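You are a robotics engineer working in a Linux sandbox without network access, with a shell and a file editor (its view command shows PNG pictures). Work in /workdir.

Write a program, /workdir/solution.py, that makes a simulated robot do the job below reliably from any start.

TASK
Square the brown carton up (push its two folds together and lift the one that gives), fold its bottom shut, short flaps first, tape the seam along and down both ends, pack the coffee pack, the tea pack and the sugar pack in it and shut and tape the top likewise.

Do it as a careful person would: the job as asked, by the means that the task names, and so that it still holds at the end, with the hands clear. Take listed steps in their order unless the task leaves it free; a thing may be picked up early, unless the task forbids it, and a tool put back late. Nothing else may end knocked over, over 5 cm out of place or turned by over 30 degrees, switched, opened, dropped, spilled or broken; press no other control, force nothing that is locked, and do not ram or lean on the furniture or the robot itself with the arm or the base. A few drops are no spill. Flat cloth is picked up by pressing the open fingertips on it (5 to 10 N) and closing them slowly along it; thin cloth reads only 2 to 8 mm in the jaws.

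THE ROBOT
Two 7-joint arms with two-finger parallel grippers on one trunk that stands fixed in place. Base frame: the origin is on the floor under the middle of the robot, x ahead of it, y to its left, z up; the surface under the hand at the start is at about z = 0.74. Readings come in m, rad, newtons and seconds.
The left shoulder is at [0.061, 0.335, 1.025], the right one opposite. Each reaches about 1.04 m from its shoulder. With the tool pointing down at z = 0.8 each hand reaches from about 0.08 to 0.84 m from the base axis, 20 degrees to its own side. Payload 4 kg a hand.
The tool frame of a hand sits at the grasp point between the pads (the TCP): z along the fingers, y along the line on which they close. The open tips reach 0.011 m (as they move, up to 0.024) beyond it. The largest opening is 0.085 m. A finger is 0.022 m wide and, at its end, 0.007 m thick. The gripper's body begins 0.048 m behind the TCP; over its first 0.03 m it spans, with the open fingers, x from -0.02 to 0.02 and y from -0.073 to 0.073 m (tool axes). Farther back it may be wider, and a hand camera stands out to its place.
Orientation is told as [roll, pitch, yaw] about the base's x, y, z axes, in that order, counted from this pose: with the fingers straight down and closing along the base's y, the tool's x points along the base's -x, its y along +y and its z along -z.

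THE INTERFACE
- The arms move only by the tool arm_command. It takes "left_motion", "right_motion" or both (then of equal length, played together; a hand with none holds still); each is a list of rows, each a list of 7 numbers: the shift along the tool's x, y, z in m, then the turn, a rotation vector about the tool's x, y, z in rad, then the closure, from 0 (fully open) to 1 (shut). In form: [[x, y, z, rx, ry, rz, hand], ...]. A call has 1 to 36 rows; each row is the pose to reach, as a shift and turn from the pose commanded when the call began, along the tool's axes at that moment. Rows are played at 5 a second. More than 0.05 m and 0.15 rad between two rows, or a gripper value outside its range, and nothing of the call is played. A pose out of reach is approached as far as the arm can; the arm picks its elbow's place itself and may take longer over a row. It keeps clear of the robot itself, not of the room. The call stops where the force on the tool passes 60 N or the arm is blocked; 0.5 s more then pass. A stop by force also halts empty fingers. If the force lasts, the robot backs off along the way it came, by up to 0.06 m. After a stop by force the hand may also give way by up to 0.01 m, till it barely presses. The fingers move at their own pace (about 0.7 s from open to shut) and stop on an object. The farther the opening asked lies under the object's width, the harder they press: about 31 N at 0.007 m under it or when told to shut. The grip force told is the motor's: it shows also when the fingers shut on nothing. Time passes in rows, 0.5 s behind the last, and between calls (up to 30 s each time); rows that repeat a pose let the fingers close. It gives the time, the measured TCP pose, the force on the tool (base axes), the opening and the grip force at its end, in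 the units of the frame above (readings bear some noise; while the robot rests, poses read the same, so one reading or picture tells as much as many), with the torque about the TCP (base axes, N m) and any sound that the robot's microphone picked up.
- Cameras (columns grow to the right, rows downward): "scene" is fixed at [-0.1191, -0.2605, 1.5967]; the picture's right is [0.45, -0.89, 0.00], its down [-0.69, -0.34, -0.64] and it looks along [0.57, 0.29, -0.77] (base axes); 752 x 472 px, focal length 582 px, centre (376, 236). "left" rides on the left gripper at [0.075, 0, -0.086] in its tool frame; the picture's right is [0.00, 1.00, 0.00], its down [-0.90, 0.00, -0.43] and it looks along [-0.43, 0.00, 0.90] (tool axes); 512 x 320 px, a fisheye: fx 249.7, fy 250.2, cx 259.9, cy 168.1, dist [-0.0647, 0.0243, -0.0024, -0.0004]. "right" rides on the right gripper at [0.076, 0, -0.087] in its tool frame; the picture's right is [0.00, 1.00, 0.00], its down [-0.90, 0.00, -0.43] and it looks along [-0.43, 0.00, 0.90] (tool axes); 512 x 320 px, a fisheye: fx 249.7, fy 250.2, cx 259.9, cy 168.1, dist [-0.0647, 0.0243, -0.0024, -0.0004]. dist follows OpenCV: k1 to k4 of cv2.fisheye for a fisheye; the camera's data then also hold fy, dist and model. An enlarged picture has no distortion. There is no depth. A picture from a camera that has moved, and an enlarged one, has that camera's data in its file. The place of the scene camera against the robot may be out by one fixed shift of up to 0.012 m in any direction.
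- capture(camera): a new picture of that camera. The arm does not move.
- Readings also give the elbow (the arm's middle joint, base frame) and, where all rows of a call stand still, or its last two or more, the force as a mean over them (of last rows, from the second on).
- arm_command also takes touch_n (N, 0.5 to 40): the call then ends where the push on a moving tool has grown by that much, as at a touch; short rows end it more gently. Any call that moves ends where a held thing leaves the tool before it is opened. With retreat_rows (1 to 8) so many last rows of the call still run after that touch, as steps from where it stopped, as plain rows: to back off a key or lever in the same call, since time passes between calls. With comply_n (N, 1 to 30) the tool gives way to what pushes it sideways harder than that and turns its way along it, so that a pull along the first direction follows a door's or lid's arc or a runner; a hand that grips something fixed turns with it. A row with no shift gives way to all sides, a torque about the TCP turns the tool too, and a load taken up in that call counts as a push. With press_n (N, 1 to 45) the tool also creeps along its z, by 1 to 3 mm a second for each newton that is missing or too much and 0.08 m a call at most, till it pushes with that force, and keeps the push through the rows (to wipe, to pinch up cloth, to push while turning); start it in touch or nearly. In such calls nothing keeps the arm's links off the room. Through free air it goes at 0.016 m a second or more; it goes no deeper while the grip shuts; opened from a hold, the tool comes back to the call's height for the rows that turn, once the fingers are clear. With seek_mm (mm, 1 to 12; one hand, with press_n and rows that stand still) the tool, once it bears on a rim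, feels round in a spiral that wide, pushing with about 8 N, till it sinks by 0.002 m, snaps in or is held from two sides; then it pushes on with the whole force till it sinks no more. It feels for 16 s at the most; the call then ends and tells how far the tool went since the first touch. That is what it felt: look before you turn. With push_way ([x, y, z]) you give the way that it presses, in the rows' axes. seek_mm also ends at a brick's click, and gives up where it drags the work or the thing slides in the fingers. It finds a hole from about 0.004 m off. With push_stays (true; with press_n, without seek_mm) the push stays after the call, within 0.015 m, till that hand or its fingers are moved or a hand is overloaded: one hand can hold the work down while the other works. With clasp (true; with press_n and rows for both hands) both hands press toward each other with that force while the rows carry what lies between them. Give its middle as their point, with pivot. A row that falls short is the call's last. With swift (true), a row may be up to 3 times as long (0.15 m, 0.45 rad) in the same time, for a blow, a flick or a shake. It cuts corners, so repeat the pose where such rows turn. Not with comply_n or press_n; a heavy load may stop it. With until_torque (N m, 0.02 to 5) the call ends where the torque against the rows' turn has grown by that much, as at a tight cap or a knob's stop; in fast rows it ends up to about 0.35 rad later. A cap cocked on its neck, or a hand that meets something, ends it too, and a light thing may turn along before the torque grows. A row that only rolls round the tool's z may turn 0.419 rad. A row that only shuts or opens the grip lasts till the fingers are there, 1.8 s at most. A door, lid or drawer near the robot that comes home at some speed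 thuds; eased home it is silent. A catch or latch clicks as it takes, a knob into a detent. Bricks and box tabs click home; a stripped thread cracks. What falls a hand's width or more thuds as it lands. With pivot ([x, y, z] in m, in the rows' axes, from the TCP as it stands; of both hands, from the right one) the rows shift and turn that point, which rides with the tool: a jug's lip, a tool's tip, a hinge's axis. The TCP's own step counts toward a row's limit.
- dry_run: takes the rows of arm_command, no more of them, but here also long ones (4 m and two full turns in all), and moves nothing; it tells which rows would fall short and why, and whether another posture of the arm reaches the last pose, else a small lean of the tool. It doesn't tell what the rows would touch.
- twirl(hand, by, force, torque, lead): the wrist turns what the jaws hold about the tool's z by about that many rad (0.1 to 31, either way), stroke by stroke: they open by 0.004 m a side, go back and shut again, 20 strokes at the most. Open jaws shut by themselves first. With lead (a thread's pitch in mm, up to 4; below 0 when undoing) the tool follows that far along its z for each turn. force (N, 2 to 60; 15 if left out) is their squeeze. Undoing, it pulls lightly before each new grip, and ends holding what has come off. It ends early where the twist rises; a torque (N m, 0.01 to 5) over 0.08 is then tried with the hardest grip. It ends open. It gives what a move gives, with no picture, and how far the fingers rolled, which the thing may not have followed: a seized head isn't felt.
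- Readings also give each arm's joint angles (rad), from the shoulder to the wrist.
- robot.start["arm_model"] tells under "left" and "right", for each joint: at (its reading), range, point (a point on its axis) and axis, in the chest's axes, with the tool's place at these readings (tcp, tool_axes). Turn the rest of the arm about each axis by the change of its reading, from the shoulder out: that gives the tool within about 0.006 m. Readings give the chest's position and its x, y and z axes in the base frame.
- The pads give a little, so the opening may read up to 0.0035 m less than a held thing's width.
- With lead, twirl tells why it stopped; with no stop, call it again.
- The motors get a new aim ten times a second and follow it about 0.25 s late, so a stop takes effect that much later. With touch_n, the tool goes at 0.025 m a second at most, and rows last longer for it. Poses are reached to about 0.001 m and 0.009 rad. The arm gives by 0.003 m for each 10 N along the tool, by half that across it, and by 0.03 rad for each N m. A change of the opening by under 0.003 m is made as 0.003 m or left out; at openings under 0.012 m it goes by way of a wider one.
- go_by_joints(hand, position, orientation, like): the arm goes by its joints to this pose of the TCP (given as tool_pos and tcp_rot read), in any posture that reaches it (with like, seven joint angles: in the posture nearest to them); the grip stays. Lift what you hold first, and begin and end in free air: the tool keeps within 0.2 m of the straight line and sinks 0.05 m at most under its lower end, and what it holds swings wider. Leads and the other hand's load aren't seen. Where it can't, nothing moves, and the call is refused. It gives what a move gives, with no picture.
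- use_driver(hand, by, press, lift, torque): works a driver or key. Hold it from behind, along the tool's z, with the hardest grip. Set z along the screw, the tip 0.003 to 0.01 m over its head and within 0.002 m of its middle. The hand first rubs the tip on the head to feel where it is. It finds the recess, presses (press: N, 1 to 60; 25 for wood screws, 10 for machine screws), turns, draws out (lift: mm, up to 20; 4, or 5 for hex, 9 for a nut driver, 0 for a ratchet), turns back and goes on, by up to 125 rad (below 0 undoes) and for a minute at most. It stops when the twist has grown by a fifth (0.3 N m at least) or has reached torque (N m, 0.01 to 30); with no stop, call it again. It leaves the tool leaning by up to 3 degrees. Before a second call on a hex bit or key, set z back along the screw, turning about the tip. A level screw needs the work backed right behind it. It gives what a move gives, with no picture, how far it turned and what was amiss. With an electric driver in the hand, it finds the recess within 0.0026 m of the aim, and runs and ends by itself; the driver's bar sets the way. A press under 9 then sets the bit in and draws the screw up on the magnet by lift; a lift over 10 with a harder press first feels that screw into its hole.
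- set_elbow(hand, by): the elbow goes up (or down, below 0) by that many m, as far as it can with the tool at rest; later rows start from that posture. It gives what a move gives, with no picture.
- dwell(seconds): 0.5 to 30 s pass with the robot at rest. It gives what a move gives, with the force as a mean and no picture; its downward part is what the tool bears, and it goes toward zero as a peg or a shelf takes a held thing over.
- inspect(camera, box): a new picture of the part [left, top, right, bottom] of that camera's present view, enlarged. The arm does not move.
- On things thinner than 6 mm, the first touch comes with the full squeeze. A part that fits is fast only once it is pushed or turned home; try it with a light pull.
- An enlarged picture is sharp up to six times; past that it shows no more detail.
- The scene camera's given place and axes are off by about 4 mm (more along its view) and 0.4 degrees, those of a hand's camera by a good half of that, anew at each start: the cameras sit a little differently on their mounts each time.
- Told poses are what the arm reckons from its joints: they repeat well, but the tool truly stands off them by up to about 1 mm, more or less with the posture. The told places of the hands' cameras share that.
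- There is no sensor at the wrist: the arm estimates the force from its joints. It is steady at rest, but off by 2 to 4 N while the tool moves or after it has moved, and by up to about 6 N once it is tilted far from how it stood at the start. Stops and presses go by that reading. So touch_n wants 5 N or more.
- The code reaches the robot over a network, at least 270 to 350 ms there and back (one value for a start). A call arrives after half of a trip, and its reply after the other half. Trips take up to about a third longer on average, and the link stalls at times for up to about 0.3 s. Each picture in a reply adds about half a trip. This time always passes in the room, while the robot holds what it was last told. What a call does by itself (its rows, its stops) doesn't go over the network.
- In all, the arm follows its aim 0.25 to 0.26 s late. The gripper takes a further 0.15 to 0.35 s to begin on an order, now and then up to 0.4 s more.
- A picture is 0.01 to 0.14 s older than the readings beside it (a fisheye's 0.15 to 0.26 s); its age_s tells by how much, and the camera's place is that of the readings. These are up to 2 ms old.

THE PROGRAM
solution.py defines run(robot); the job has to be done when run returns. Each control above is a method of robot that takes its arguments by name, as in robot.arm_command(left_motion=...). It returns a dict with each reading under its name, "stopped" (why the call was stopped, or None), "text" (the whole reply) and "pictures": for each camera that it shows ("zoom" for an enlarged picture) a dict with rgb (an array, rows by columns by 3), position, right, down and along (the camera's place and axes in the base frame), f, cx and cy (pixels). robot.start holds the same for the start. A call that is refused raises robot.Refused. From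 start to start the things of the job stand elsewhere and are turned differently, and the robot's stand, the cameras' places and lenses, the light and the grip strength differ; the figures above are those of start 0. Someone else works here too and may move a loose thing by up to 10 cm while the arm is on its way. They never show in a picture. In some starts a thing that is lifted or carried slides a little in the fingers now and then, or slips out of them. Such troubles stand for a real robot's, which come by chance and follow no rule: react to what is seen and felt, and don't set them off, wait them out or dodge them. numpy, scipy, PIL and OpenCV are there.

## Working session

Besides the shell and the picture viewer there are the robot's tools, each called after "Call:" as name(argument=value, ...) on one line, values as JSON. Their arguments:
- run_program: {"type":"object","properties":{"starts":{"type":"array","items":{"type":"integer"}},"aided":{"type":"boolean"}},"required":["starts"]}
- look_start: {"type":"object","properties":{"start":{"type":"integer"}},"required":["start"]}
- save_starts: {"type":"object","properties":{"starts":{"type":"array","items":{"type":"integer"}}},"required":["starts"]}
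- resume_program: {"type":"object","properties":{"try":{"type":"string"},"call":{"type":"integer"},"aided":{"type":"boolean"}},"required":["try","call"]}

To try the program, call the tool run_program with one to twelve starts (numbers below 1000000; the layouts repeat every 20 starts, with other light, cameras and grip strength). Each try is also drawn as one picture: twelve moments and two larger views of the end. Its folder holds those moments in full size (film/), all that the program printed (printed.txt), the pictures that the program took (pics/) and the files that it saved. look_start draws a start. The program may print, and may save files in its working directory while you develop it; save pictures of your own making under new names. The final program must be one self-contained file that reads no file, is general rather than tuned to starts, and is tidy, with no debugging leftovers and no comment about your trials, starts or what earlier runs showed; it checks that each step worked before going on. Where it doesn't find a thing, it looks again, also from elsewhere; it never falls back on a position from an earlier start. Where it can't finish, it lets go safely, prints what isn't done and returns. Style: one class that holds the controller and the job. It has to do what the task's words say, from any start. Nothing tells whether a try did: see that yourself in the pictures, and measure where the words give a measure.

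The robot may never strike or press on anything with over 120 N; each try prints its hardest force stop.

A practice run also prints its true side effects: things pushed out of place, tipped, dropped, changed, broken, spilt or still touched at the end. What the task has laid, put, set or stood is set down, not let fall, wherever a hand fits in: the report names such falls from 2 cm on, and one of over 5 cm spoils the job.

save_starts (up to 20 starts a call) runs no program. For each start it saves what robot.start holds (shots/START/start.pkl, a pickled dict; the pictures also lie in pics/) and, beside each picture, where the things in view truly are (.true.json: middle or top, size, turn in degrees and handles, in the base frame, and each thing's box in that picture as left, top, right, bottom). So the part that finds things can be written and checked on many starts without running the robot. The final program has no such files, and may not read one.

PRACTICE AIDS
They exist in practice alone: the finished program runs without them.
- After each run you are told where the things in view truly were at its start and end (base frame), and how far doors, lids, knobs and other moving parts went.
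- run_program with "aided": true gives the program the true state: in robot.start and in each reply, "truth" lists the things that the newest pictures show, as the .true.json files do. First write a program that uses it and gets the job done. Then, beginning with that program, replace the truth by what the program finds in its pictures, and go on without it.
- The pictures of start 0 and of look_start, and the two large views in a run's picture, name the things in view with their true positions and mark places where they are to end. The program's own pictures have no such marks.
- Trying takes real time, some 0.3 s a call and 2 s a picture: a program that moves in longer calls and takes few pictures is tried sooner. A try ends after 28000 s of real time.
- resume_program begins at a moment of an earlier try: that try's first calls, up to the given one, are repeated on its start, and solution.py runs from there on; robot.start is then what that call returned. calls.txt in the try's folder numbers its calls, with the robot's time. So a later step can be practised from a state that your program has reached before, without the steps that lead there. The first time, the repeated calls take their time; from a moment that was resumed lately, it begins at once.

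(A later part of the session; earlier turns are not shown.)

```bash
cd /workdir && ls && wc -l src/main.py
```

```text
dev
fm.py
jumps.py
kin.py
lg.py
lib.py
mk.sh
mk2.py
off.py
pics
runs
shots
solution.py
src
start0
sv.py
t
tmp
v.py
1208 src/main.py
```

```bash
cd /workdir && sed -n 1,420p src/main.py
```

```text
"""Square up a flat carton, shut and tape its bottom, pack it, and shut and tape its top.

All seeing is done with the two hand cameras, by fitting the outlines of things to their colours.
A pose of a hand is (position, axes) or (position, axes, opening); a place on the table is (x, y, yaw).
"""
import re

import cv2
import numpy as np
from scipy.spatial.transform import Rotation

X, Y, Z = np.eye(3)
rad = np.radians
HANDS = ("left", "right")
SIDE = {"left": 1.0, "right": -1.0}
DOWN = np.diag([-1.0, 1.0, -1.0])
TABLE = 0.74
CLEAR = TABLE + 0.35                    # above this height the hands travel freely

LONG, SHORT = 0.1018, 0.0718            # from the carton's middle to the middle of its end and side walls
BOARD, FLAP = 0.0035, 0.07
BOTTOM_RIM, TOP_RIM = 0.173, 0.1045     # height of the upper creases: standing on the top flaps, and on the bottom
PACKS = {"coffee": ("red", (0.090, 0.052, 0.040)),
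         "tea": ("green", (0.085, 0.050, 0.038)),
         "sugar": ("yellow", (0.088, 0.054, 0.032))}

HUB_RADIUS, HANDLE_WIDTH = 0.036, 0.022
GRIP_FROM_HUB = np.array([-0.070, -0.0265, 0.030])    # in the axes of the gun as it lies, from the table up
HANDLE_END = np.array([-0.156, 0.0265, 0.028])        # likewise, where it lies plate up
HUB = np.array([0.070, -0.0265, -0.028])              # these three in the axes of the hand that holds it
ROLLER = np.array([0.177, 0.0325, 0.001])
GUN_CORNERS = np.array([[0.19, 0.04, 0.03], [0.18, 0.0, 0.03], [0.1, -0.075, 0.03]])

COLOURS = {"red": (2, 15, 0.16), "brown": (31, 8, 0.24),                # hue, its spread, least saturation
           "yellow": (46, 9.5, 0.24), "green": (125, 55, 0.085)}
CELL = 0.005
GRID = np.dstack([*np.meshgrid(0.1 + CELL * np.arange(180), -0.9 + CELL * np.arange(300), indexing="ij"),
                  np.full((180, 300), TABLE)])


class Failed(Exception):
    """A step could not be done."""


class Slipped(Failed):
    """What a hand held is no longer in it."""


def vec(*a):
    return np.array(a, float)


def unit(v):
    return v / np.linalg.norm(v)


def turn(axis, angle):
    x, y, z = unit(np.asarray(axis, float))
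    k = np.array([[0, -z, y], [z, 0, -x], [-y, x, 0]])
    return np.eye(3) + np.sin(angle) * k + (1 - np.cos(angle)) * k @ k


def rotvec(matrix):
    return Rotation.from_matrix(matrix).as_rotvec()


def heading(yaw):
    return vec(np.cos(yaw), np.sin(yaw), 0)


def wrap(angle, period=np.pi):
    return (angle + period / 2) % period - period / 2


def on_table(place, offset=(0, 0, 0)):
    """A point given in the axes of a place on the table."""
    return vec(place[0], place[1], TABLE) + np.asarray(offset) @ turn(Z, place[2]).T


def axes(z, x):
    """Tool axes with the fingers along z and the camera on the side x."""
    z = unit(z)
    x = unit(x - z * (x @ z))
    return np.column_stack([x, np.cross(z, x), z])


def leaning(out, degrees, camera):
    """Axes of a hand that points down and leans toward `out`."""
    return axes(-Z * np.cos(rad(degrees)) - out * np.sin(rad(degrees)), camera)


def tip_at(point, R, opening, edge=0.0):
    """The pose with the fingertips at a point: their middle, their edge on the camera's side (1) or the other (-1)."""
    length = np.interp(opening, [0, 0.02, 0.035, 0.05, 0.07, 0.085], [0.024, 0.0235, 0.0225, 0.0205, 0.016, 0.011])
    return point - 0.011 * edge * R[:, 0] - length * R[:, 2], R, opening


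def moved(pose, by):
    return (pose[0] + by, *pose[1:])


def closure(opening):
    return float(np.clip(1 - opening / 0.085, 0, 1))


def cuboid(low, high, step=0.012):
    """Points along the edges of a block, each with the normals of the two faces that meet there."""
    low, high, rows = vec(*low), vec(*high), []
    for k in range(3):
        i, j = (k + 1) % 3, (k + 2) % 3
        count = round((high[k] - low[k]) / step)
        for n in range(count):
            for a, b in ((-1, -1), (-1, 1), (1, -1), (1, 1)):
                share = np.zeros(3)
                share[[k, i, j]] = (n + 0.5) / count, a > 0, b > 0
                rows.append([low + share * (high - low), a * np.eye(3)[i], b * np.eye(3)[j]])
    return np.array(rows)


def block(length, width, height, step=0.012):
    return cuboid((-length / 2, -width / 2, 0), (length / 2, width / 2, height), step)


def ring(radius, height):
    return np.array([[radius * d + height * Z, d, d] for d in map(heading, np.arange(24) * np.pi / 12)])


def gun_outline(upturned):
    """The red parts of the lying tape gun that show from above, about its hub."""
    if upturned:
        hub = ring(HUB_RADIUS, 0.05)
        return np.vstack([hub[hub[:, 0, 1] < -0.017], cuboid((-0.191, 0.0155, 0.004), (-0.081, 0.0375, 0.034))])
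    handle = cuboid((-0.191, -0.0375, 0.013), (-0.059, -0.0155, 0.045))
    return np.vstack([ring(HUB_RADIUS, 0.058), handle[handle[:, 0, 0] < -0.066]])


def tube_outline(degrees):
    """The carton lying on its front wall, opened by this angle, about the middle of that wall."""
    c, s = np.cos(rad(degrees)), np.sin(rad(degrees))
    shear = np.array([[1, 0, 0], [0, 1, -c], [0, 0, s]])
    edges = block(0.241, 0.2 + 2 * BOARD * s, 0.14 + 2 * BOARD * s)
    normals = edges[:, 1:] @ np.linalg.inv(shear)
    return np.concatenate([edges[:, :1] @ shear.T, normals / np.linalg.norm(normals, axis=2, keepdims=True)], 1)


def walls_outline(rim, skew=0.0):
    """The foot and the corners of the standing carton, its seam along x and its end walls this far out of square."""
    edges = block(2 * LONG, 2 * SHORT, rim)
    edges[:, 0, 0] += skew * edges[:, 0, 1]
    return edges[edges[:, 0, 2] < rim - 0.001]


def sample(view, image, points):
    """What an image of a fisheye view holds at a two-dimensional array of points in the room."""
    d = points - view["position"]
    x, y, z = d @ view["right"], d @ view["down"], d @ view["along"]
    r = np.hypot(x, y) + 1e-9
    angle = np.arctan2(r, z)
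    scale = angle * np.polyval([*view["dist"][::-1], 1], angle * angle) / r
    u, v = view["cx"] + view["f"] * x * scale, view["cy"] + view["fy"] * y * scale
    return cv2.remap(image, u.astype(np.float32), v.astype(np.float32), cv2.INTER_LINEAR)


def tint(view, colour, fill=0.0):
    """From 0 to 1, how surely each pixel has a colour; `fill` closes labels of about that half width."""
    hue, spread, least = COLOURS[colour]
    h, s, v = np.moveaxis(cv2.cvtColor(view["colour"], cv2.COLOR_RGB2HSV), 2, 0)
    image = (np.clip((spread - abs(wrap(h - hue, 360))) / 3 + 0.5, 0, 1) * np.clip(1.5 * s / least - 1, 0, 1)
             * np.clip(v / 0.04 - 1, 0, 1)).astype(np.float32)
    size = 2 * int(fill * view["f"] / (view["position"][2] - TABLE)) + 1
    return cv2.morphologyEx(image, cv2.MORPH_CLOSE, cv2.getStructuringElement(cv2.MORPH_ELLIPSE, (size, size)))


def agreement(view, image, outline, places, reach):
    """For each place, the share of the silhouette that has the colour just inside it and not just outside."""
    c, s = np.cos(places[:, 2:]), np.sin(places[:, 2:])
    points, a, b = (np.stack([c * v[:, 0] - s * v[:, 1], s * v[:, 0] + c * v[:, 1], 0 * c + v[:, 2]], -1)
                    for v in outline.swapaxes(0, 1))
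    points += np.c_[places[:, :2], np.full(len(places), TABLE)][:, None]
    sight = view["position"] - points
    shows = (((a * sight).sum(-1) > 0) != ((b * sight).sum(-1) > 0)) | (outline[:, 1] == outline[:, 2]).all(1)
    out = 0.7 * reach * (a + b)
    contrast = sample(view, image, points - out) - sample(view, image, points + out)
    return (shows * contrast).sum(1) / np.maximum(shows.sum(1), 1)


def fit(views, images, outline, guess, span, swing):
    """The place within span and swing of a guess where an outline suits the images best, and how well."""
    size = np.hypot(*outline[:, 0, :2].T).max()
    place, step = vec(*guess), span / 3
    shifts, turns = 3, int(np.ceil(swing * size / step))
    while step > 0.0003:
        grid = np.mgrid[-shifts:shifts + 1, -shifts:shifts + 1, -turns:turns + 1].reshape(3, -1).T
        places = place + grid * vec(step, step, step / size)
        scores = sum(agreement(v, i, outline, places, max(1.2 * step, 0.002)) for v, i in zip(views, images))
        place = places[scores >= scores.max() - 0.004].mean(0) if step < span / 4 else places[scores.argmax()]
        step, shifts, turns = step / 2, 2, 2
    return place, max(agreement(v, i, outline, place[None], 0.004)[0] for v, i in zip(views, images))


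def patch(place, low, high):
    """The cells of the table's map under a rectangle given in the axes of a place."""
    local = (GRID - on_table(place)) @ turn(Z, place[2])
    return ((local[..., :2] >= low) & (local[..., :2] <= high)).all(-1)


def distance_to(cells):
    """For each cell of the map the distance to these cells, below zero within them."""
    outside, inside = (cv2.distanceTransform(m.astype(np.uint8), cv2.DIST_L2, 5) for m in (~cells, cells))
    return CELL * (np.minimum(outside, 1000) - inside)


def lookup(chart, points):
    cell = np.round((np.asarray(points)[..., :2] - GRID[0, 0, :2]) / CELL).astype(int)
    return chart[np.clip(cell[..., 0], 0, chart.shape[0] - 1), np.clip(cell[..., 1], 0, chart.shape[1] - 1)]


class CartonPacker:
    def __init__(self, robot):
        self.robot = robot
        self.now = dict(robot.start)
        self.model = robot.start["arm_model"]
        self.chest = vec(*robot.start["chest position"])
        self.p, self.R = {}, {}
        self.g = {hand: self.opening(hand) for hand in HANDS}
        self.held = dict.fromkeys(HANDS, 0.0)           # the width of what each hand holds
        self.clasping = False
        self.heard = []
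        self.cast = dict.fromkeys(HANDS, np.ones(3))    # the colour cast of each camera
        self.places = {}                                # where each thing was last seen or put
        self.bench = self.room = self.tall = None       # maps: the table top, its free part, what stands up on it
        self.spot = self.gun_home = self.slide_path = self.views = self.seat = None
        self.upturned = False                           # whether the gun was last seen lying plate up
        self.slid = np.zeros(3)                         # how far the gun's hub has moved since it was gripped
        self.strips = [False, False]                    # whether a whole strip was laid from each end of the seam
        for hand in HANDS:
            self.resync(hand)

    # ---- the arms

    def call(self, control, **args):
        reply = getattr(self.robot, control)(**args)
        self.now.update(reply)
        return reply

    def measured(self, hand):
        return vec(*self.now[hand + "_tool_pos"]), Rotation.from_euler("xyz", self.now[hand + "_tcp_rot"]).as_matrix() @ DOWN

    def resync(self, hand):
        self.p[hand], self.R[hand] = self.measured(hand)

    def opening(self, hand):
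        return self.now[hand + "_gripper_width"]

    def force(self, hand):
        return vec(*self.now[hand + "_force"])

    def from_shoulder(self, hand, point):
        """The level way from a shoulder to a point."""
        return (point - self.chest - self.model[hand]["point"][1]) * vec(1, 1, 0)

    def lean_to_reach(self, hand, point):
        """The turn that leans an upright hand toward its shoulder as far as a distant point needs."""
        way = self.from_shoulder(hand, point)
        return turn(np.cross(way, Z), rad(np.interp(np.linalg.norm(way), [0.64, 0.8], [0, 20])))

    def forward(self, hand, q):
        """The tool's pose at these joint angles, and a point on each joint's axis with its direction."""
        m = self.model[hand]
        R, t, points, spins = np.eye(3), self.chest, [], []
        for axis, point, at, angle in zip(m["axis"], np.array(m["point"]), m["at"], q):
            points.append(R @ point + t)
            spins.append(R @ axis)
            step = turn(axis, angle - at)
            R, t = R @ step, t + R @ (point - step @ point)
        return R @ m["tcp"] + t, R @ np.array(m["tool_axes"]).T, np.array(points), np.array(spins)

    def inverse(self, hand, pose, q, rounds):
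        """Joint angles near q for a pose, elbow up and out, and how far they miss it."""
        low, high = np.array(self.model[hand]["range"]).T
        for k in range(rounds):
            at, facing, points, spins = self.forward(hand, q)
            miss = np.r_[pose[0] - at, 0.3 * rotvec(pose[1] @ facing.T)]
            jacobian = np.vstack([np.cross(spins, at - points).T, 0.3 * spins.T])
            solver = jacobian.T @ np.linalg.inv(jacobian @ jacobian.T + 1e-4 * np.eye(6))
            step = solver @ miss
            if k < rounds - 5:
                wish = -3 * ((2 * q - low - high) / (high - low)) ** 11
                wish[:3] += np.cross(spins[:3], points[3] - points[:3]) @ vec(0, 0.5 * SIDE[hand], 4)
                step += 0.15 * (np.eye(7) - solver @ jacobian) @ wish
            q = np.clip(q + step * min(1, 0.4 / (abs(step).max() + 1e-9)), low, high)
        return q, np.linalg.norm(miss)

    def posture(self, hand, poses):
        """The joint angles from which a list of poses is followed most comfortably, and their cost."""
        m = self.model[hand]
        low, high = np.array(m["range"]).T
        wrist = self.from_shoulder(hand, poses[0][0] - 0.309 * poses[0][1][:, 2])
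        swing = np.arctan2(wrist[1], wrist[0]) * np.sign(m["axis"][0][2])
        found = []
        for forearm in (0, 1.4, -1.4):
            for roll in (-1.6, 1.6):
                first = q = self.inverse(hand, poses[0], vec(swing, 0.5, 0, 1.4, forearm, 1.2, roll), 40)[0]
                costs = []
                for pose in poses:
                    q, miss = self.inverse(hand, pose, q, 12)
                    tight = np.maximum(0, 0.6 - np.minimum(q - low, high - q))
                    costs.append(100 * miss + 3 * tight @ tight + 0.1 * (abs(q[2]) + abs(q[4]))
                                 + (q[1] < -0.3) + 0.5 * (q[5] < 0))
                found.append((first, max(costs)))
        return min(found, key=lambda f: f[1])

    def overhead(self, hand, pose):
        """A pose above the given one, clear of everything and within easy reach."""
        way = self.from_shoulder(hand, pose[0] - 0.309 * pose[1][:, 2])
        p = pose[0] - unit(way) * max(0, np.linalg.norm(way) - 0.55)
        return vec(p[0], p[1], max(p[2], CLEAR)), pose[1]

    def rise(self, *hands):
        low = [hand for hand in hands if self.p[hand][2] < CLEAR - 0.01]
        if low:
            self.follow({hand: [self.overhead(hand, (self.p[hand], self.R[hand]))] for hand in low})

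    def approach(self, routes):
        """Bring hands from above to the first pose of their routes, in postures that suit the rest."""
        self.rise(*routes)
        for hand, route in routes.items():
            p, R = self.overhead(hand, route[0])
            q = self.posture(hand, [(p, R), *route])[0]
            try:
                reply = self.call("go_by_joints", hand=hand, position=p.tolist(), like=q.tolist(),
                                  orientation=Rotation.from_matrix(R @ DOWN).as_euler("xyz").tolist())
            except self.robot.Refused:
                start, at = vec(*self.now[hand + "_joint angles"]), self.p[hand]
                self.move(hand, *((at + s * (p - at), self.forward(hand, start + s * (q - start))[1])
                                  for s in np.arange(1, 8) / 8), (p, R))
                continue
            if reply["stopped"]:
                self.resync(hand)
                raise Failed(f"the {hand} arm was stopped: {reply['stopped']}")
            self.p[hand], self.R[hand] = p, R
        self.follow({hand: route[:1] for hand, route in routes.items()})

    def follow(self, poses, speed=0.2, spin=0.6, **options):
        """Lead hands together through lists of poses, at so many m and rad a second; tell if a touch ended it."""
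        rows = {hand: [] for hand in poses}
        last = {hand: (self.p[hand], self.R[hand], self.g[hand]) for hand in poses}
        for group in zip(*poses.values()):
            legs = {}
            for hand, pose in zip(poses, group):
                p, R, g = last[hand]
                last[hand] = (pose[0], pose[1], pose[2] if len(pose) > 2 else g)
                legs[hand] = (p, R, pose[0] - p, rotvec(pose[1] @ R.T))
            seconds = max(max(np.linalg.norm(shift) / speed, np.linalg.norm(w) / spin) for _, _, shift, w in legs.values())
            count = max(1, int(np.ceil(5 * seconds - 1e-6)))
            for hand, (p, R, shift, w) in legs.items():
                rows[hand] += [(p + shift * s, Rotation.from_rotvec(w * s).as_matrix() @ R, last[hand][2])
                               for s in np.arange(1, count + 1) / count]
        played, touched = self.play({hand: r[:36] for hand, r in rows.items()}, options)
        rest = {hand: r[played:] for hand, r in rows.items() if r[played:]}
        return self.follow(rest, speed, spin, **options) if rest and not touched else touched

    def play(self, rows, options):
        """Send one call's rows; tell how many were played and if a touch ended them."""
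        motions = {hand + "_motion": [[*(p - self.p[hand]) @ self.R[hand], *rotvec(self.R[hand].T @ R), closure(opening)]
                                      for p, R, opening in r] for hand, r in rows.items()}
        reply = self.call("arm_command", **{name: np.array(m).tolist() for name, m in motions.items()}, **options)
        stop = reply["stopped"] or ""
        self.heard += re.findall(r"rip|snap", " ".join(re.findall(r"heard: .*", reply["text"])))
        for hand, r in rows.items():
            self.p[hand], self.R[hand], self.g[hand] = r[-1]
            if stop or "press_n" in options or hand + " hand out of reach" in reply["text"]:
                self.resync(hand)
        for hand in HANDS:
            if self.opening(hand) < self.held[hand] - 0.006:
                self.held[hand] = 0.0
                raise Slipped(f"the {hand} hand lost what it held")
        if "left the tool" in stop:
            return int(re.search(r"row (\d+)", stop).group(1)) - 1, False
        if stop and "touch_n" not in options:
            raise Failed(stop)
        return 36, bool(stop)

    def move(self, hand, *poses, **options):
        return self.follow({hand: poses}, **options)

    def both(self, poses, **options):
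        return self.follow({hand: poses(hand) for hand in HANDS}, **options)

    def shift(self, hand, by, **options):
        return self.move(hand, (self.p[hand] + by, self.R[hand]), **options)

    def spread(self, apart, up, **options):
        self.both(lambda h: [(self.p[h] + apart * SIDE[h] * Y + up * Z, self.R[h])], **options)

    def jaws(self, hand, opening):
        self.move(hand, (self.p[hand], self.R[hand], opening))

    def grip(self, hand, width):
        """Close on a thing of that width; tell if it is there."""
        self.jaws(hand, width - 0.012)
        if abs(self.opening(hand) - width + 0.001) < 0.004:
            self.held[hand] = width
        return bool(self.held[hand])

    def release(self, hand, opening):
        self.held[hand] = 0.0
        self.jaws(hand, opening)

    def stand_aside(self, hand):
        self.approach({hand: [(vec(0.38, 0.33 * SIDE[hand], CLEAR + 0.02), axes(-Z, SIDE[hand] * Y), 0.085)]})

    # ---- seeing

    def look(self, hand):
        return self.balanced(dict(self.call("capture", camera=hand)["pictures"][hand], hand=hand))

    def balanced(self, view):
        rgb = cv2.GaussianBlur(view["rgb"].astype(np.float32), (0, 0), 0.6) + 2
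        return dict(view, colour=(rgb / (255 * self.cast[view["hand"]])).astype(np.float32))
```

```bash
cd /workdir && sed -n 420,820p src/main.py
```

```text
        return dict(view, colour=(rgb / (255 * self.cast[view["hand"]])).astype(np.float32))

    def look_from(self, x, left, right, lean=0):
        """A view from each hand, both turned toward the middle."""
        self.approach({hand: [(vec(x, y, CLEAR + 0.05 - 0.004 * lean), leaning(SIDE[hand] * Y, lean, SIDE[hand] * Y), 0.085)]
                       for hand, y in zip(HANDS, (left, right))})
        return [self.look(hand) for hand in HANDS]

    def look_at(self, place):
        return self.look_from(min(place[0], 0.53), max(place[1] + 0.2, -0.02), min(place[1] - 0.2, 0.02), 10)

    def sweep(self, x, wider=0.0):
        return self.look_from(x, 0.32 + wider, -0.24 - wider) + self.look_from(x, 0.06, -0.52 - wider)

    def footprint(self, name, margin=0.0):
        """The cells of the map that a thing covers."""
        place = self.places[name]
        if name == "gun":
            parts = [((-0.191, -0.04), (0, -0.014)), ((0, -0.075), (0.122, 0))]
            cells = np.linalg.norm(GRID - on_table(place), axis=2) < 0.055
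        else:
            half = vec(*PACKS[name][1][:2]) / 2 if name in PACKS else vec(0.121, 0.171)
            parts, cells = [(-half, half)], False
        for low, high in parts:
            cells = cells | patch(place, low, high)
        return distance_to(cells) <= margin

    def best_place(self, views, colour, outline, width, swing=np.pi / 2, fill=0.0):
        """Try an outline on the patches of its colour that are about this wide; the best place and its score."""
        images = [tint(view, colour, fill) for view in views]
        seen = np.max([sample(v, i, GRID + outline[:, 0, 2].max() * Z) for v, i in zip(views, images)], 0) * self.bench
        peak = cv2.GaussianBlur(seen, (0, 0), 0.4 * width / CELL) - cv2.GaussianBlur(seen, (0, 0), 1.2 * width / CELL)
        tops = np.argwhere((peak == cv2.dilate(peak, np.ones((9, 9), np.uint8))) & (peak > 0.08))
        fits = [fit(views, images, outline, (*GRID[i, j, :2], 0), 0.018 + 0.12 * width, swing)
                for i, j in sorted(tops, key=lambda top: -peak[top[0], top[1]])[:4]]
        place, score = max(fits, key=lambda f: f[1], default=(np.zeros(3), 0))
        return vec(place[0], place[1], wrap(place[2], 2 * swing)), score

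    def find(self, name, views):
        """Note where the flat carton, the gun or a pack shows in these views; tell if it does."""
        if name == "gun":
            for self.upturned in (False, True):
                place, score = self.best_place(views, "red", gun_outline(self.upturned), 0.07, np.pi)
                found = score > 0.7
                if found:
                    break
        else:
            place, score = (self.best_place(views, PACKS[name][0], block(*PACKS[name][1]), 0.05, fill=0.025) if name in PACKS
                            else self.best_place(views, "brown", block(0.241, 0.339, 0.006, 0.02), 0.24))
            found = score > 0.5
        if found:
            self.places[name] = place
        return found

    def look_closely(self, hand, name):
        """Find a thing under a hand; against glare, look again from a little to either side."""
        if self.find(name, [self.look(hand)]):
            return True
        p, R, views = self.p[hand], self.R[hand], []
        for aside in (0.05, -0.05):
            self.move(hand, (p + 0.07 * Z, R), (p + 0.07 * Z + aside * R[:, 1], R))
            views.append(self.look(hand))
        self.move(hand, (p + 0.07 * Z, R), (p, R))
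        return self.find(name, views)

    def search(self, name):
        """Look for a thing all over the table, from its middle, then farther out, then nearer."""
        if not any(self.find(name, self.sweep(x, wider)) for x, wider in ((0.45, 0.05), (0.54, 0.12), (0.36, 0.12))):
            raise Failed(f"the {name} is nowhere to be seen")

    def find_carton(self, rim, yaw):
        """The place of the standing carton, expected at the work spot with this yaw, and the views of it."""
        def refined(skew):
            outline = walls_outline(rim, skew)
            better = fit(views, soft, outline, place, 0.018, 0.1)[0]
            return sum(agreement(view, image, outline, better[None], 0.002)[0] for view, image in zip(views, soft)), tuple(better)

        guess = vec(*self.spot[:2], yaw)
        for aside in (0, -0.07, 0.07):
            views = self.look_at(guess + aside * X)
            images = [tint(view, "brown") for view in views]
            soft = [cv2.GaussianBlur(image, (0, 0), 1.6) for image in images]
            for span, swing in ((0.024, 0.12), (0.06, np.pi / 2), (0.13, np.pi / 2)):
                place, score = fit(views, images, walls_outline(rim), guess, span, swing)
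                if score > 0.62:
                    return vec(*max(map(refined, np.linspace(-0.05, 0.05, 5)))[1]), views
        raise Failed("the carton does not stand as it should")

    def survey(self):
        """Map the table top and find the things on it."""
        views = self.sweep(0.45)
        for hand in HANDS:
            pixels = np.vstack([sample(v, v["rgb"], GRID[40:130, 60:240]).reshape(-1, 3) for v in views if v["hand"] == hand])
            low, high = pixels.min(1), pixels.max(1)
            grey = pixels[(high < 248) & (low > 70) & (low > 0.8 * high)].astype(float)
            if len(grey):
                self.cast[hand] = np.median(grey / grey.mean(1, keepdims=True), 0)
        views = [self.balanced(view) for view in views]
        red, green, blue = np.moveaxis([sample(view, view["colour"], GRID) for view in views], 3, 0)
        light = (red + green + blue) / 3
        step = np.log((light[:, 2:72] + 0.02) / (light[:, :70] + 0.02)) * (light[:, :70] > 0.02)
        edge = GRID[np.median(step[:, :, 60:220], axis=2).sum(0).argmax() + 1, 0, 0]
        stone = (red - blue < 0.028 * (red + blue + 0.02)) & (light > 0.17) & (green < 1.1 * red + 0.03)
        stone = np.any([cv2.morphologyEx(s.astype(np.uint8), cv2.MORPH_OPEN, np.ones((5, 5), np.uint8)) for s in stone], 0)
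        stone &= GRID[..., 0] > edge
        columns = GRID[0, stone[GRID[:, 0, 0] < edge + 0.45].sum(0) > 30, 1]
        if len(columns) < 20:
            raise Failed("the table top is not to be seen")
        self.bench = (GRID[..., 0] > edge) & (GRID[..., 1] >= columns.min()) & (GRID[..., 1] <= columns.max())
        for name in ("flat carton", "gun", *PACKS):
            if not self.find(name, views):
                self.search(name)
            stone |= self.footprint(name, 0.005 if name == "flat carton" else 0.025)
        self.room = cv2.morphologyEx(stone.astype(np.uint8), cv2.MORPH_CLOSE, np.ones((7, 7), np.uint8)).astype(bool) & self.bench
        self.tall = ~self.room & (GRID[..., 0] > edge + 0.25) & (GRID[..., 1] < columns.max() - 0.03)

    # ---- making room

    def choose_spot(self):
        """Choose where the carton will stand: within reach of both arms, clear of the edge, the gun and what stands behind."""
        beside_gun = GRID[self.footprint("gun")][:, 1].max() + 0.3
        x = max(0.45, GRID[self.bench][:, 0].min() + 0.125)
        for _ in range(2):
            y = max(beside_gun, 0.383 - np.sqrt(0.655 ** 2 - (x - 0.06) ** 2))
            behind = GRID[self.tall & (abs(GRID[..., 1] - y + 0.05) < 0.15)][:, 0].min(initial=1.0)
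            x = max(min(x, behind - 0.22), 0.39)
        self.spot = vec(x, y, TABLE)

    def flat_goal(self):
        return vec(self.spot[0], self.spot[1] - 0.07, 0)

    def plan_slide(self):
        """Places through which the flat carton gets to the work spot without touching the gun or what stands behind."""
        start, goal = self.places["flat carton"], self.flat_goal()
        gap = distance_to(self.tall | self.footprint("gun"))
        rim, edge = block(0.242, 0.342, 0, 0.02)[:, 0], GRID[self.bench][:, 0].min()
        paths = []
        for dx, dy, share in np.mgrid[-3:4, -3:4, 0:3].reshape(3, -1).T:
            via = vec(*(start + goal)[:2] / 2 + 0.025 * vec(dx, dy), start[2] * share / 2)
            paths.append(np.vstack([np.linspace(start, via, 7), np.linspace(via, goal, 7)[1:]]))

        def cost(path):
            near = np.maximum(0, 0.02 - lookup(gap, [on_table(place, rim) for place in path]))
            steps = np.diff(path, axis=0) * vec(1, 1, 0.15)
            return (300 * (near.max(1) ** 2).sum() + np.linalg.norm(steps, axis=1).sum()
                    + np.maximum(0, edge + 0.11 - path[:, 0]).sum())
        self.slide_path = min(paths, key=cost)

    def trouble(self, name):
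        """For each cell of the map, how badly a pack would stand there: above zero where it must not."""
        ahead, beside = GRID[..., 0] - self.spot[0], GRID[..., 1] - self.spot[1]
        needed = ((abs(ahead) < 0.12) & (beside < 0.14)) | (beside < 0.04)
        for place in self.slide_path:
            needed |= patch(place, (-0.121, -0.171), (0.121, 0.171))
        reach = np.linalg.norm(self.from_shoulder("left", GRID), axis=2)
        lacks = [0.06 - distance_to(needed), reach - 0.68, 0.2 - reach]
        lacks += [0.105 - np.linalg.norm(GRID - on_table(self.places[other]), axis=2) for other in PACKS if other != name]
        return np.max(lacks, 0)

    def finger_room(self, name):
        """How far the other packs are from where the fingers come down beside this one."""
        gap = distance_to(np.any([self.footprint(other) for other in PACKS if other != name], 0))
        return lookup(gap, on_table(self.places[name], [(0, -0.04, 0), (0, 0.04, 0)])).min()

    def park(self, name):
        """Set a pack down where it is in nobody's way and easy to take again."""
        def target():
            inside = cv2.erode(distance_to(~self.room), np.ones((9, 1), np.uint8))
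            cost = (30 * np.maximum(0, self.trouble(name) + 0.01) + 10 * np.maximum(0, 0.035 - inside)
                    + 10 * np.maximum(0, 0.09 - distance_to(self.tall))
                    + 0.1 * np.linalg.norm(GRID - on_table(self.places[name]), axis=2))
            return vec(*GRID.reshape(-1, 3)[cost.argmin(), :2], 0)
        route = self.take(name, lambda: (target(), 0, 0.07, (0, np.pi)))
        self.put(name, route)

    def make_room(self):
        """Choose the work spot and move the packs that are in the way."""
        self.gun_home = self.places["gun"]
        self.choose_spot()
        self.plan_slide()
        self.stand_aside("right")
        for _ in range(6):
            astray = [name for name in PACKS if lookup(self.trouble(name), self.places[name]) > 0]
            if not astray:
                return
            self.persist(self.park, max(astray, key=self.finger_room))

    # ---- the packs

    def persist(self, step, name):
        """Do a step with a pack, and again if it slips out of the hand."""
        for _ in range(4):
            try:
                return step(name)
            except Slipped:
                print(f"The {name} slipped out of the hand; looking for it.")
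                self.jaws("left", 0.085)
                self.search(name)
        raise Failed(f"the {name} keeps slipping")

    def pack_route(self, name, target, floor, air, turns, offset=0.0):
        """Poses of the left hand: over a pack, gripping it, on the way at height `air`, and setting it down.

        At the end the camera's side is turned by one of `turns` from the target; the grip is `offset` toward that side.
        """
        place = self.places[name]
        lean = self.lean_to_reach("left", on_table(place))
        tall = distance_to(self.tall | ("carton" in self.places and patch(self.places["carton"], (-LONG, -SHORT), (LONG, SHORT))))
        routes = []
        for facing in (place[2], place[2] + np.pi):
            a, first = on_table(place, 0.035 * Z) + offset * heading(facing), lean @ axes(-Z, heading(facing))
            pitch = turn(Y, np.arcsin(first[2, 0]))
            cramped = 50 * max(0, 0.04 - lookup(tall, a + 0.08 * heading(facing)))
            for end in turns:
                b = on_table(target, (floor + 0.035) * Z) + offset * heading(target[2] + end)
                for swing in (target[2] + end - facing) % (2 * np.pi) - vec(0, 2 * np.pi):
                    way = [(vec(*(a + s * (b - a))[:2], a[2] + air), axes(-Z, heading(facing + s * swing)) @ pitch)
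                           for s in (0.25, 0.5, 0.75, 1)]
                    route = [(a - 0.13 * first[:, 2], first), (a, first), (a + air * Z, first), *way, (b, way[-1][1])]
                    if abs(swing) < 1.5 * np.pi:
                        routes.append((self.posture("left", route)[1] + cramped + 0.05 * abs(swing), route))
        return min(routes, key=lambda r: r[0])[1]

    def take(self, name, errand):
        """Grip a pack where a close look shows it; give the rest of the route for the errand."""
        width = PACKS[name][1][1]
        for _ in range(6):
            expected, route = self.places[name], self.pack_route(name, *errand())
            self.approach({"left": [route[0] + (width + 0.02,), *route[1:]]})
            if not self.look_closely("left", name):
                self.search(name)
                continue
            off, skew = self.places[name][:2] - expected[:2], wrap(self.places[name][2] - expected[2])
            if np.linalg.norm(off) > 0.015 or abs(skew) > 0.15:
                continue
            route[1:3] = [(p + vec(*off, 0), turn(Z, skew) @ R) for p, R in route[1:3]]
            self.move("left", moved(route[1], 0.04 * Z))
            if not self.move("left", route[1], touch_n=12) and self.grip("left", width):
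                return route[2:]
            self.release("left", width + 0.02)
            self.shift("left", 0.06 * Z)
        raise Failed(f"the {name} could not be gripped")

    def put(self, name, route):
        """Carry the held pack along a route and let go once it stands at its end."""
        p, R = route[-1]
        self.move("left", *route[:-1], speed=0.15)
        self.move("left", moved(route[-1], 0.02 * Z), speed=0.08)
        touched = self.move("left", moved(route[-1], -0.015 * Z), touch_n=6)
        if not touched or self.p["left"][2] > p[2] + 0.015:
            raise Failed(f"the {name} did not come to stand")
        self.release("left", PACKS[name][1][1] + 0.01)
        self.move("left", (vec(p[0], p[1], route[-2][0][2]), R), speed=0.1)
        self.places[name] = vec(p[0], p[1], wrap(np.arctan2(R[1, 0], R[0, 0])))

    def stow(self, name):
        """Lay a pack in the open carton: two end to end on its floor, the third across their joint."""
        along, floor, camera, offset = {"coffee": (0.047, 0, np.pi, 0.011), "tea": (-0.049, 0, 0, 0.013),
                                        "sugar": (-0.006, 0.04, 0, -0.012)}[name]
        if np.linalg.norm(self.from_shoulder("left", on_table(self.places[name]))) > 0.69:
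            self.park(name)
        carton = self.places["carton"]
        target = vec(*on_table(carton, along * X)[:2], carton[2])
        self.put(name, self.take(name, lambda: (target, 2 * BOARD + floor, 0.2, (camera,), offset)))
        view, outline = self.look("left"), block(*PACKS[name][1])
        outline[:, 0, 2] += 2 * BOARD + floor
        if fit([view], [tint(view, PACKS[name][0], 0.025)], outline, target, 0.012, 0.1)[1] < 0.25:
            raise Failed(f"the {name} is not to be seen in the carton")

    def fill(self):
        self.places["carton"] = self.settle(TOP_RIM, np.pi / 2)
        self.stand_aside("right")
        for name in PACKS:
            self.persist(self.stow, name)

    # ---- the carton

    def slide_flat(self):
        """Press the flat carton with both hands and slide it along the planned path."""
        def pressing(hand, height, path):
            points = [on_table(place, vec(0, 0.11 * SIDE[hand], height)) for place in path]
            farthest = max(points, key=lambda p: np.linalg.norm(self.from_shoulder(hand, p)))
            R = self.lean_to_reach(hand, farthest) @ axes(-Z, SIDE[hand] * Y)
            return [tip_at(point, R, 0.0) for point in points]
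        path = self.slide_path
        self.approach({h: pressing(h, 0.08, path[:1]) + pressing(h, 0, path) for h in HANDS})
        self.both(lambda h: pressing(h, 0.025, path)[:1])
        height = {}
        for hand in HANDS:
            if not self.move(hand, pressing(hand, -0.003, path)[0], speed=0.01, touch_n=7):
                return
            height[hand] = self.p[hand][2] - pressing(hand, 0, path)[0][0][2] - 0.0025
        self.both(lambda h: pressing(h, height[h], path), speed=0.05)
        self.spread(0, 0.04)

    def line_up(self):
        """Bring the flat carton to the work spot, its folds to the left and right; the place of its front wall."""
        for _ in range(5):
            if not self.find("flat carton", self.look_at(self.places["flat carton"])):
                self.search("flat carton")
            place = self.places["flat carton"]
            if (abs(place - self.flat_goal()) < (0.012, 0.012, 0.035)).all():
                return vec(*on_table(place, 0.07 * Y)[:2], place[2])
            self.plan_slide()
            self.slide_flat()
        raise Failed("the flat carton could not be slid to a free spot")

    def open_out(self, place, opened, higher):
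        """Push the folds together and lift the right one, then bend the carton past square so that it stays."""
        left = heading(place[2] + np.pi / 2)
        level = dict.fromkeys(HANDS, 0.0)

        def slant(degrees):
            return Z * np.sin(rad(degrees)) - left * np.cos(rad(degrees))

        def right_fold(angle):
            return on_table(place, vec(0, -0.1, BOARD)) + 0.14 * slant(angle)

        def tips(hand, angle, inward=0.0, up=0.0):
            """The edges of the fingertips against a fold."""
            if hand == "left":
                lean = np.interp(angle, [40, 105], [7, 32])
                height = 0.0006 + 0.022 * np.sin(rad(lean))
                off = BOARD * np.sin(rad(min(angle, 90))) + (height - BOARD) * np.tan(rad(max(angle - 90, 0)))
                point = on_table(place, vec(0, 0.1 + off, height))
            else:
                lean = np.interp(angle, [50, 90], [20, 0])
                point = right_fold(angle) + (0.0005 - np.interp(angle, [6, 12, 30, 60, 100], [0, 0.001, 0.002, 0.003, 0.005])) * Z
            out = SIDE[hand] * left
            return tip_at(point - inward * out + (up + level[hand]) * Z, leaning(out, lean, out), 0.05, -1)

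        def astride(angle, back=-0.002, opening=0.04):
            """The right jaws astride the right fold, a fingertip on each of its walls."""
            lean = min(62, 90 - angle / 2)
            R = leaning(-left, lean, heading(place[2]))
            corner = right_fold(angle) + BOARD / np.sin(rad(angle / 2)) * slant(angle / 2)
            lower = corner - 0.04 * np.sin(rad(lean)) / np.sin(rad(angle)) * slant(angle)
            return tip_at(lower + 0.02 * slant(180 - lean) - back * R[:, 2], R, opening)

        hands = HANDS if opened < 30 else ("left",)
        self.approach({h: [tips(h, 2, -0.016, 0.08), tips(h, 2), tips(h, 90)] for h in hands})
        self.follow({h: [tips(h, 2, -0.016, 0.012)] for h in hands}, speed=0.1)
        for hand, above_table in zip(hands, (0.0006, 0.0014 + higher)):
            if not self.move(hand, tips(hand, 2, -0.016, -0.008), speed=0.01, touch_n=6):
                return
            level[hand] = self.p[hand][2] + above_table - tips(hand, 2)[0][2]
            self.move(hand, tips(hand, 2, -0.016, 0.001))
        if level["left"] > 0.002 or level["right"] > 0.003 + higher:
            return
        if opened < 30:
            self.both(lambda h: [tips(h, *step) for step in ((2, -0.008), (2, 0.005), (6, 0.007), (6, 0.016))], speed=0.02)
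            self.both(lambda h: [tips(h, *step) for step in ((12, 0.016), (20, 0.01), (30, 0.007), (40, 0.006))], speed=0.03)
            self.call("dwell", seconds=0.5)
            if self.force("left")[1] - self.force("right")[1] > 32:
                return self.spread(0.025, 0, speed=0.03)
            self.both(lambda h: [tips(h, a, np.interp(a, [50, 90], [0.005, 0.002])) for a in range(50, 91, 10)], speed=0.04)
            self.call("dwell", seconds=3)
            self.both(lambda h: [*(tips(h, a) for a in (75, 60, 45)), tips(h, 45, -0.02 * (h == "right"))], speed=0.06)
            opened = 45
        self.approach({"right": [astride(opened, 0.06, 0.075), astride(opened), astride(90), astride(135)]})
        self.follow({"left": [tips("left", opened)] * 2, "right": [astride(opened, 0.004, 0.075), astride(opened + 5)]}, speed=0.04)
        angles = np.linspace(opened + 5, 105, 7)
        self.follow({"left": [tips("left", a) for a in angles], "right": [astride(a) for a in angles]}, speed=0.04)
        self.move("left", tips("left", 105, -0.012, 0.002), speed=0.015)
        self.move("left", tips("left", 105, -0.05, 0.04), tips("left", 105, -0.14, 0.08))
        self.move("right", *(astride(a) for a in range(110, 136, 5)), speed=0.04)
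        self.call("dwell", seconds=3)
        self.move("right", *(astride(a, 0) for a in range(130, 89, -10)), astride(90, 0.04), speed=0.04)

    def square_up(self):
        """Open the flat carton to a square tube and stand that on its top flaps."""
        opened = 0
        for higher in (0, 0.001, -0.0007, 0.002, 0, 0.001):
            if opened < 15:
                place = self.line_up()
            if opened < 80:
                self.open_out(place, opened, higher)
            views = self.look_at(self.spot)
            images = [tint(view, "brown") for view in views]
            place, score, opened = max(((*fit(views, images, tube_outline(angle), place, 0.07, 0.3), angle)
                                        for angle in (5, 20, 35, 50, 65, 80, 90)), key=lambda f: f[1])
            opened *= score > 0.5
            if opened >= 80 and self.roll_over(place, 0.0735, 0.1225, 30, 120, 10):
                self.slide_path = []
                return
        raise Failed("the carton's folds did not give")

    def roll_over(self, place, start, end, roll_from, roll_to, last_tilt):
        """Clasp the end walls at height `start`, turn the carton about the line between the hands and set it on the spot."""
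        squeeze, air = -0.0075, 0.17
        here, there = vec(place[0], place[1], wrap(place[2], np.pi / 2)), vec(*self.spot[:2], 0)

        def pose(hand, where, height, roll, tilt, gap):
            out = SIDE[hand] * Y
            level = turn(Y, rad(roll)) @ axes(-out, Z)
            upper = np.sign(level[2, 0])
            edge = on_table(where, (LONG + gap) * out + height * Z + 0.011 * upper * level[:, 0])
            return tip_at(edge, turn(Z, where[2]) @ level @ turn(Y, -upper * rad(tilt)), 0.045, upper)

        def turning(hand):
            return [pose(hand, there, air, roll, 0, squeeze) for roll in np.linspace(roll_from, roll_to, 13)]
```

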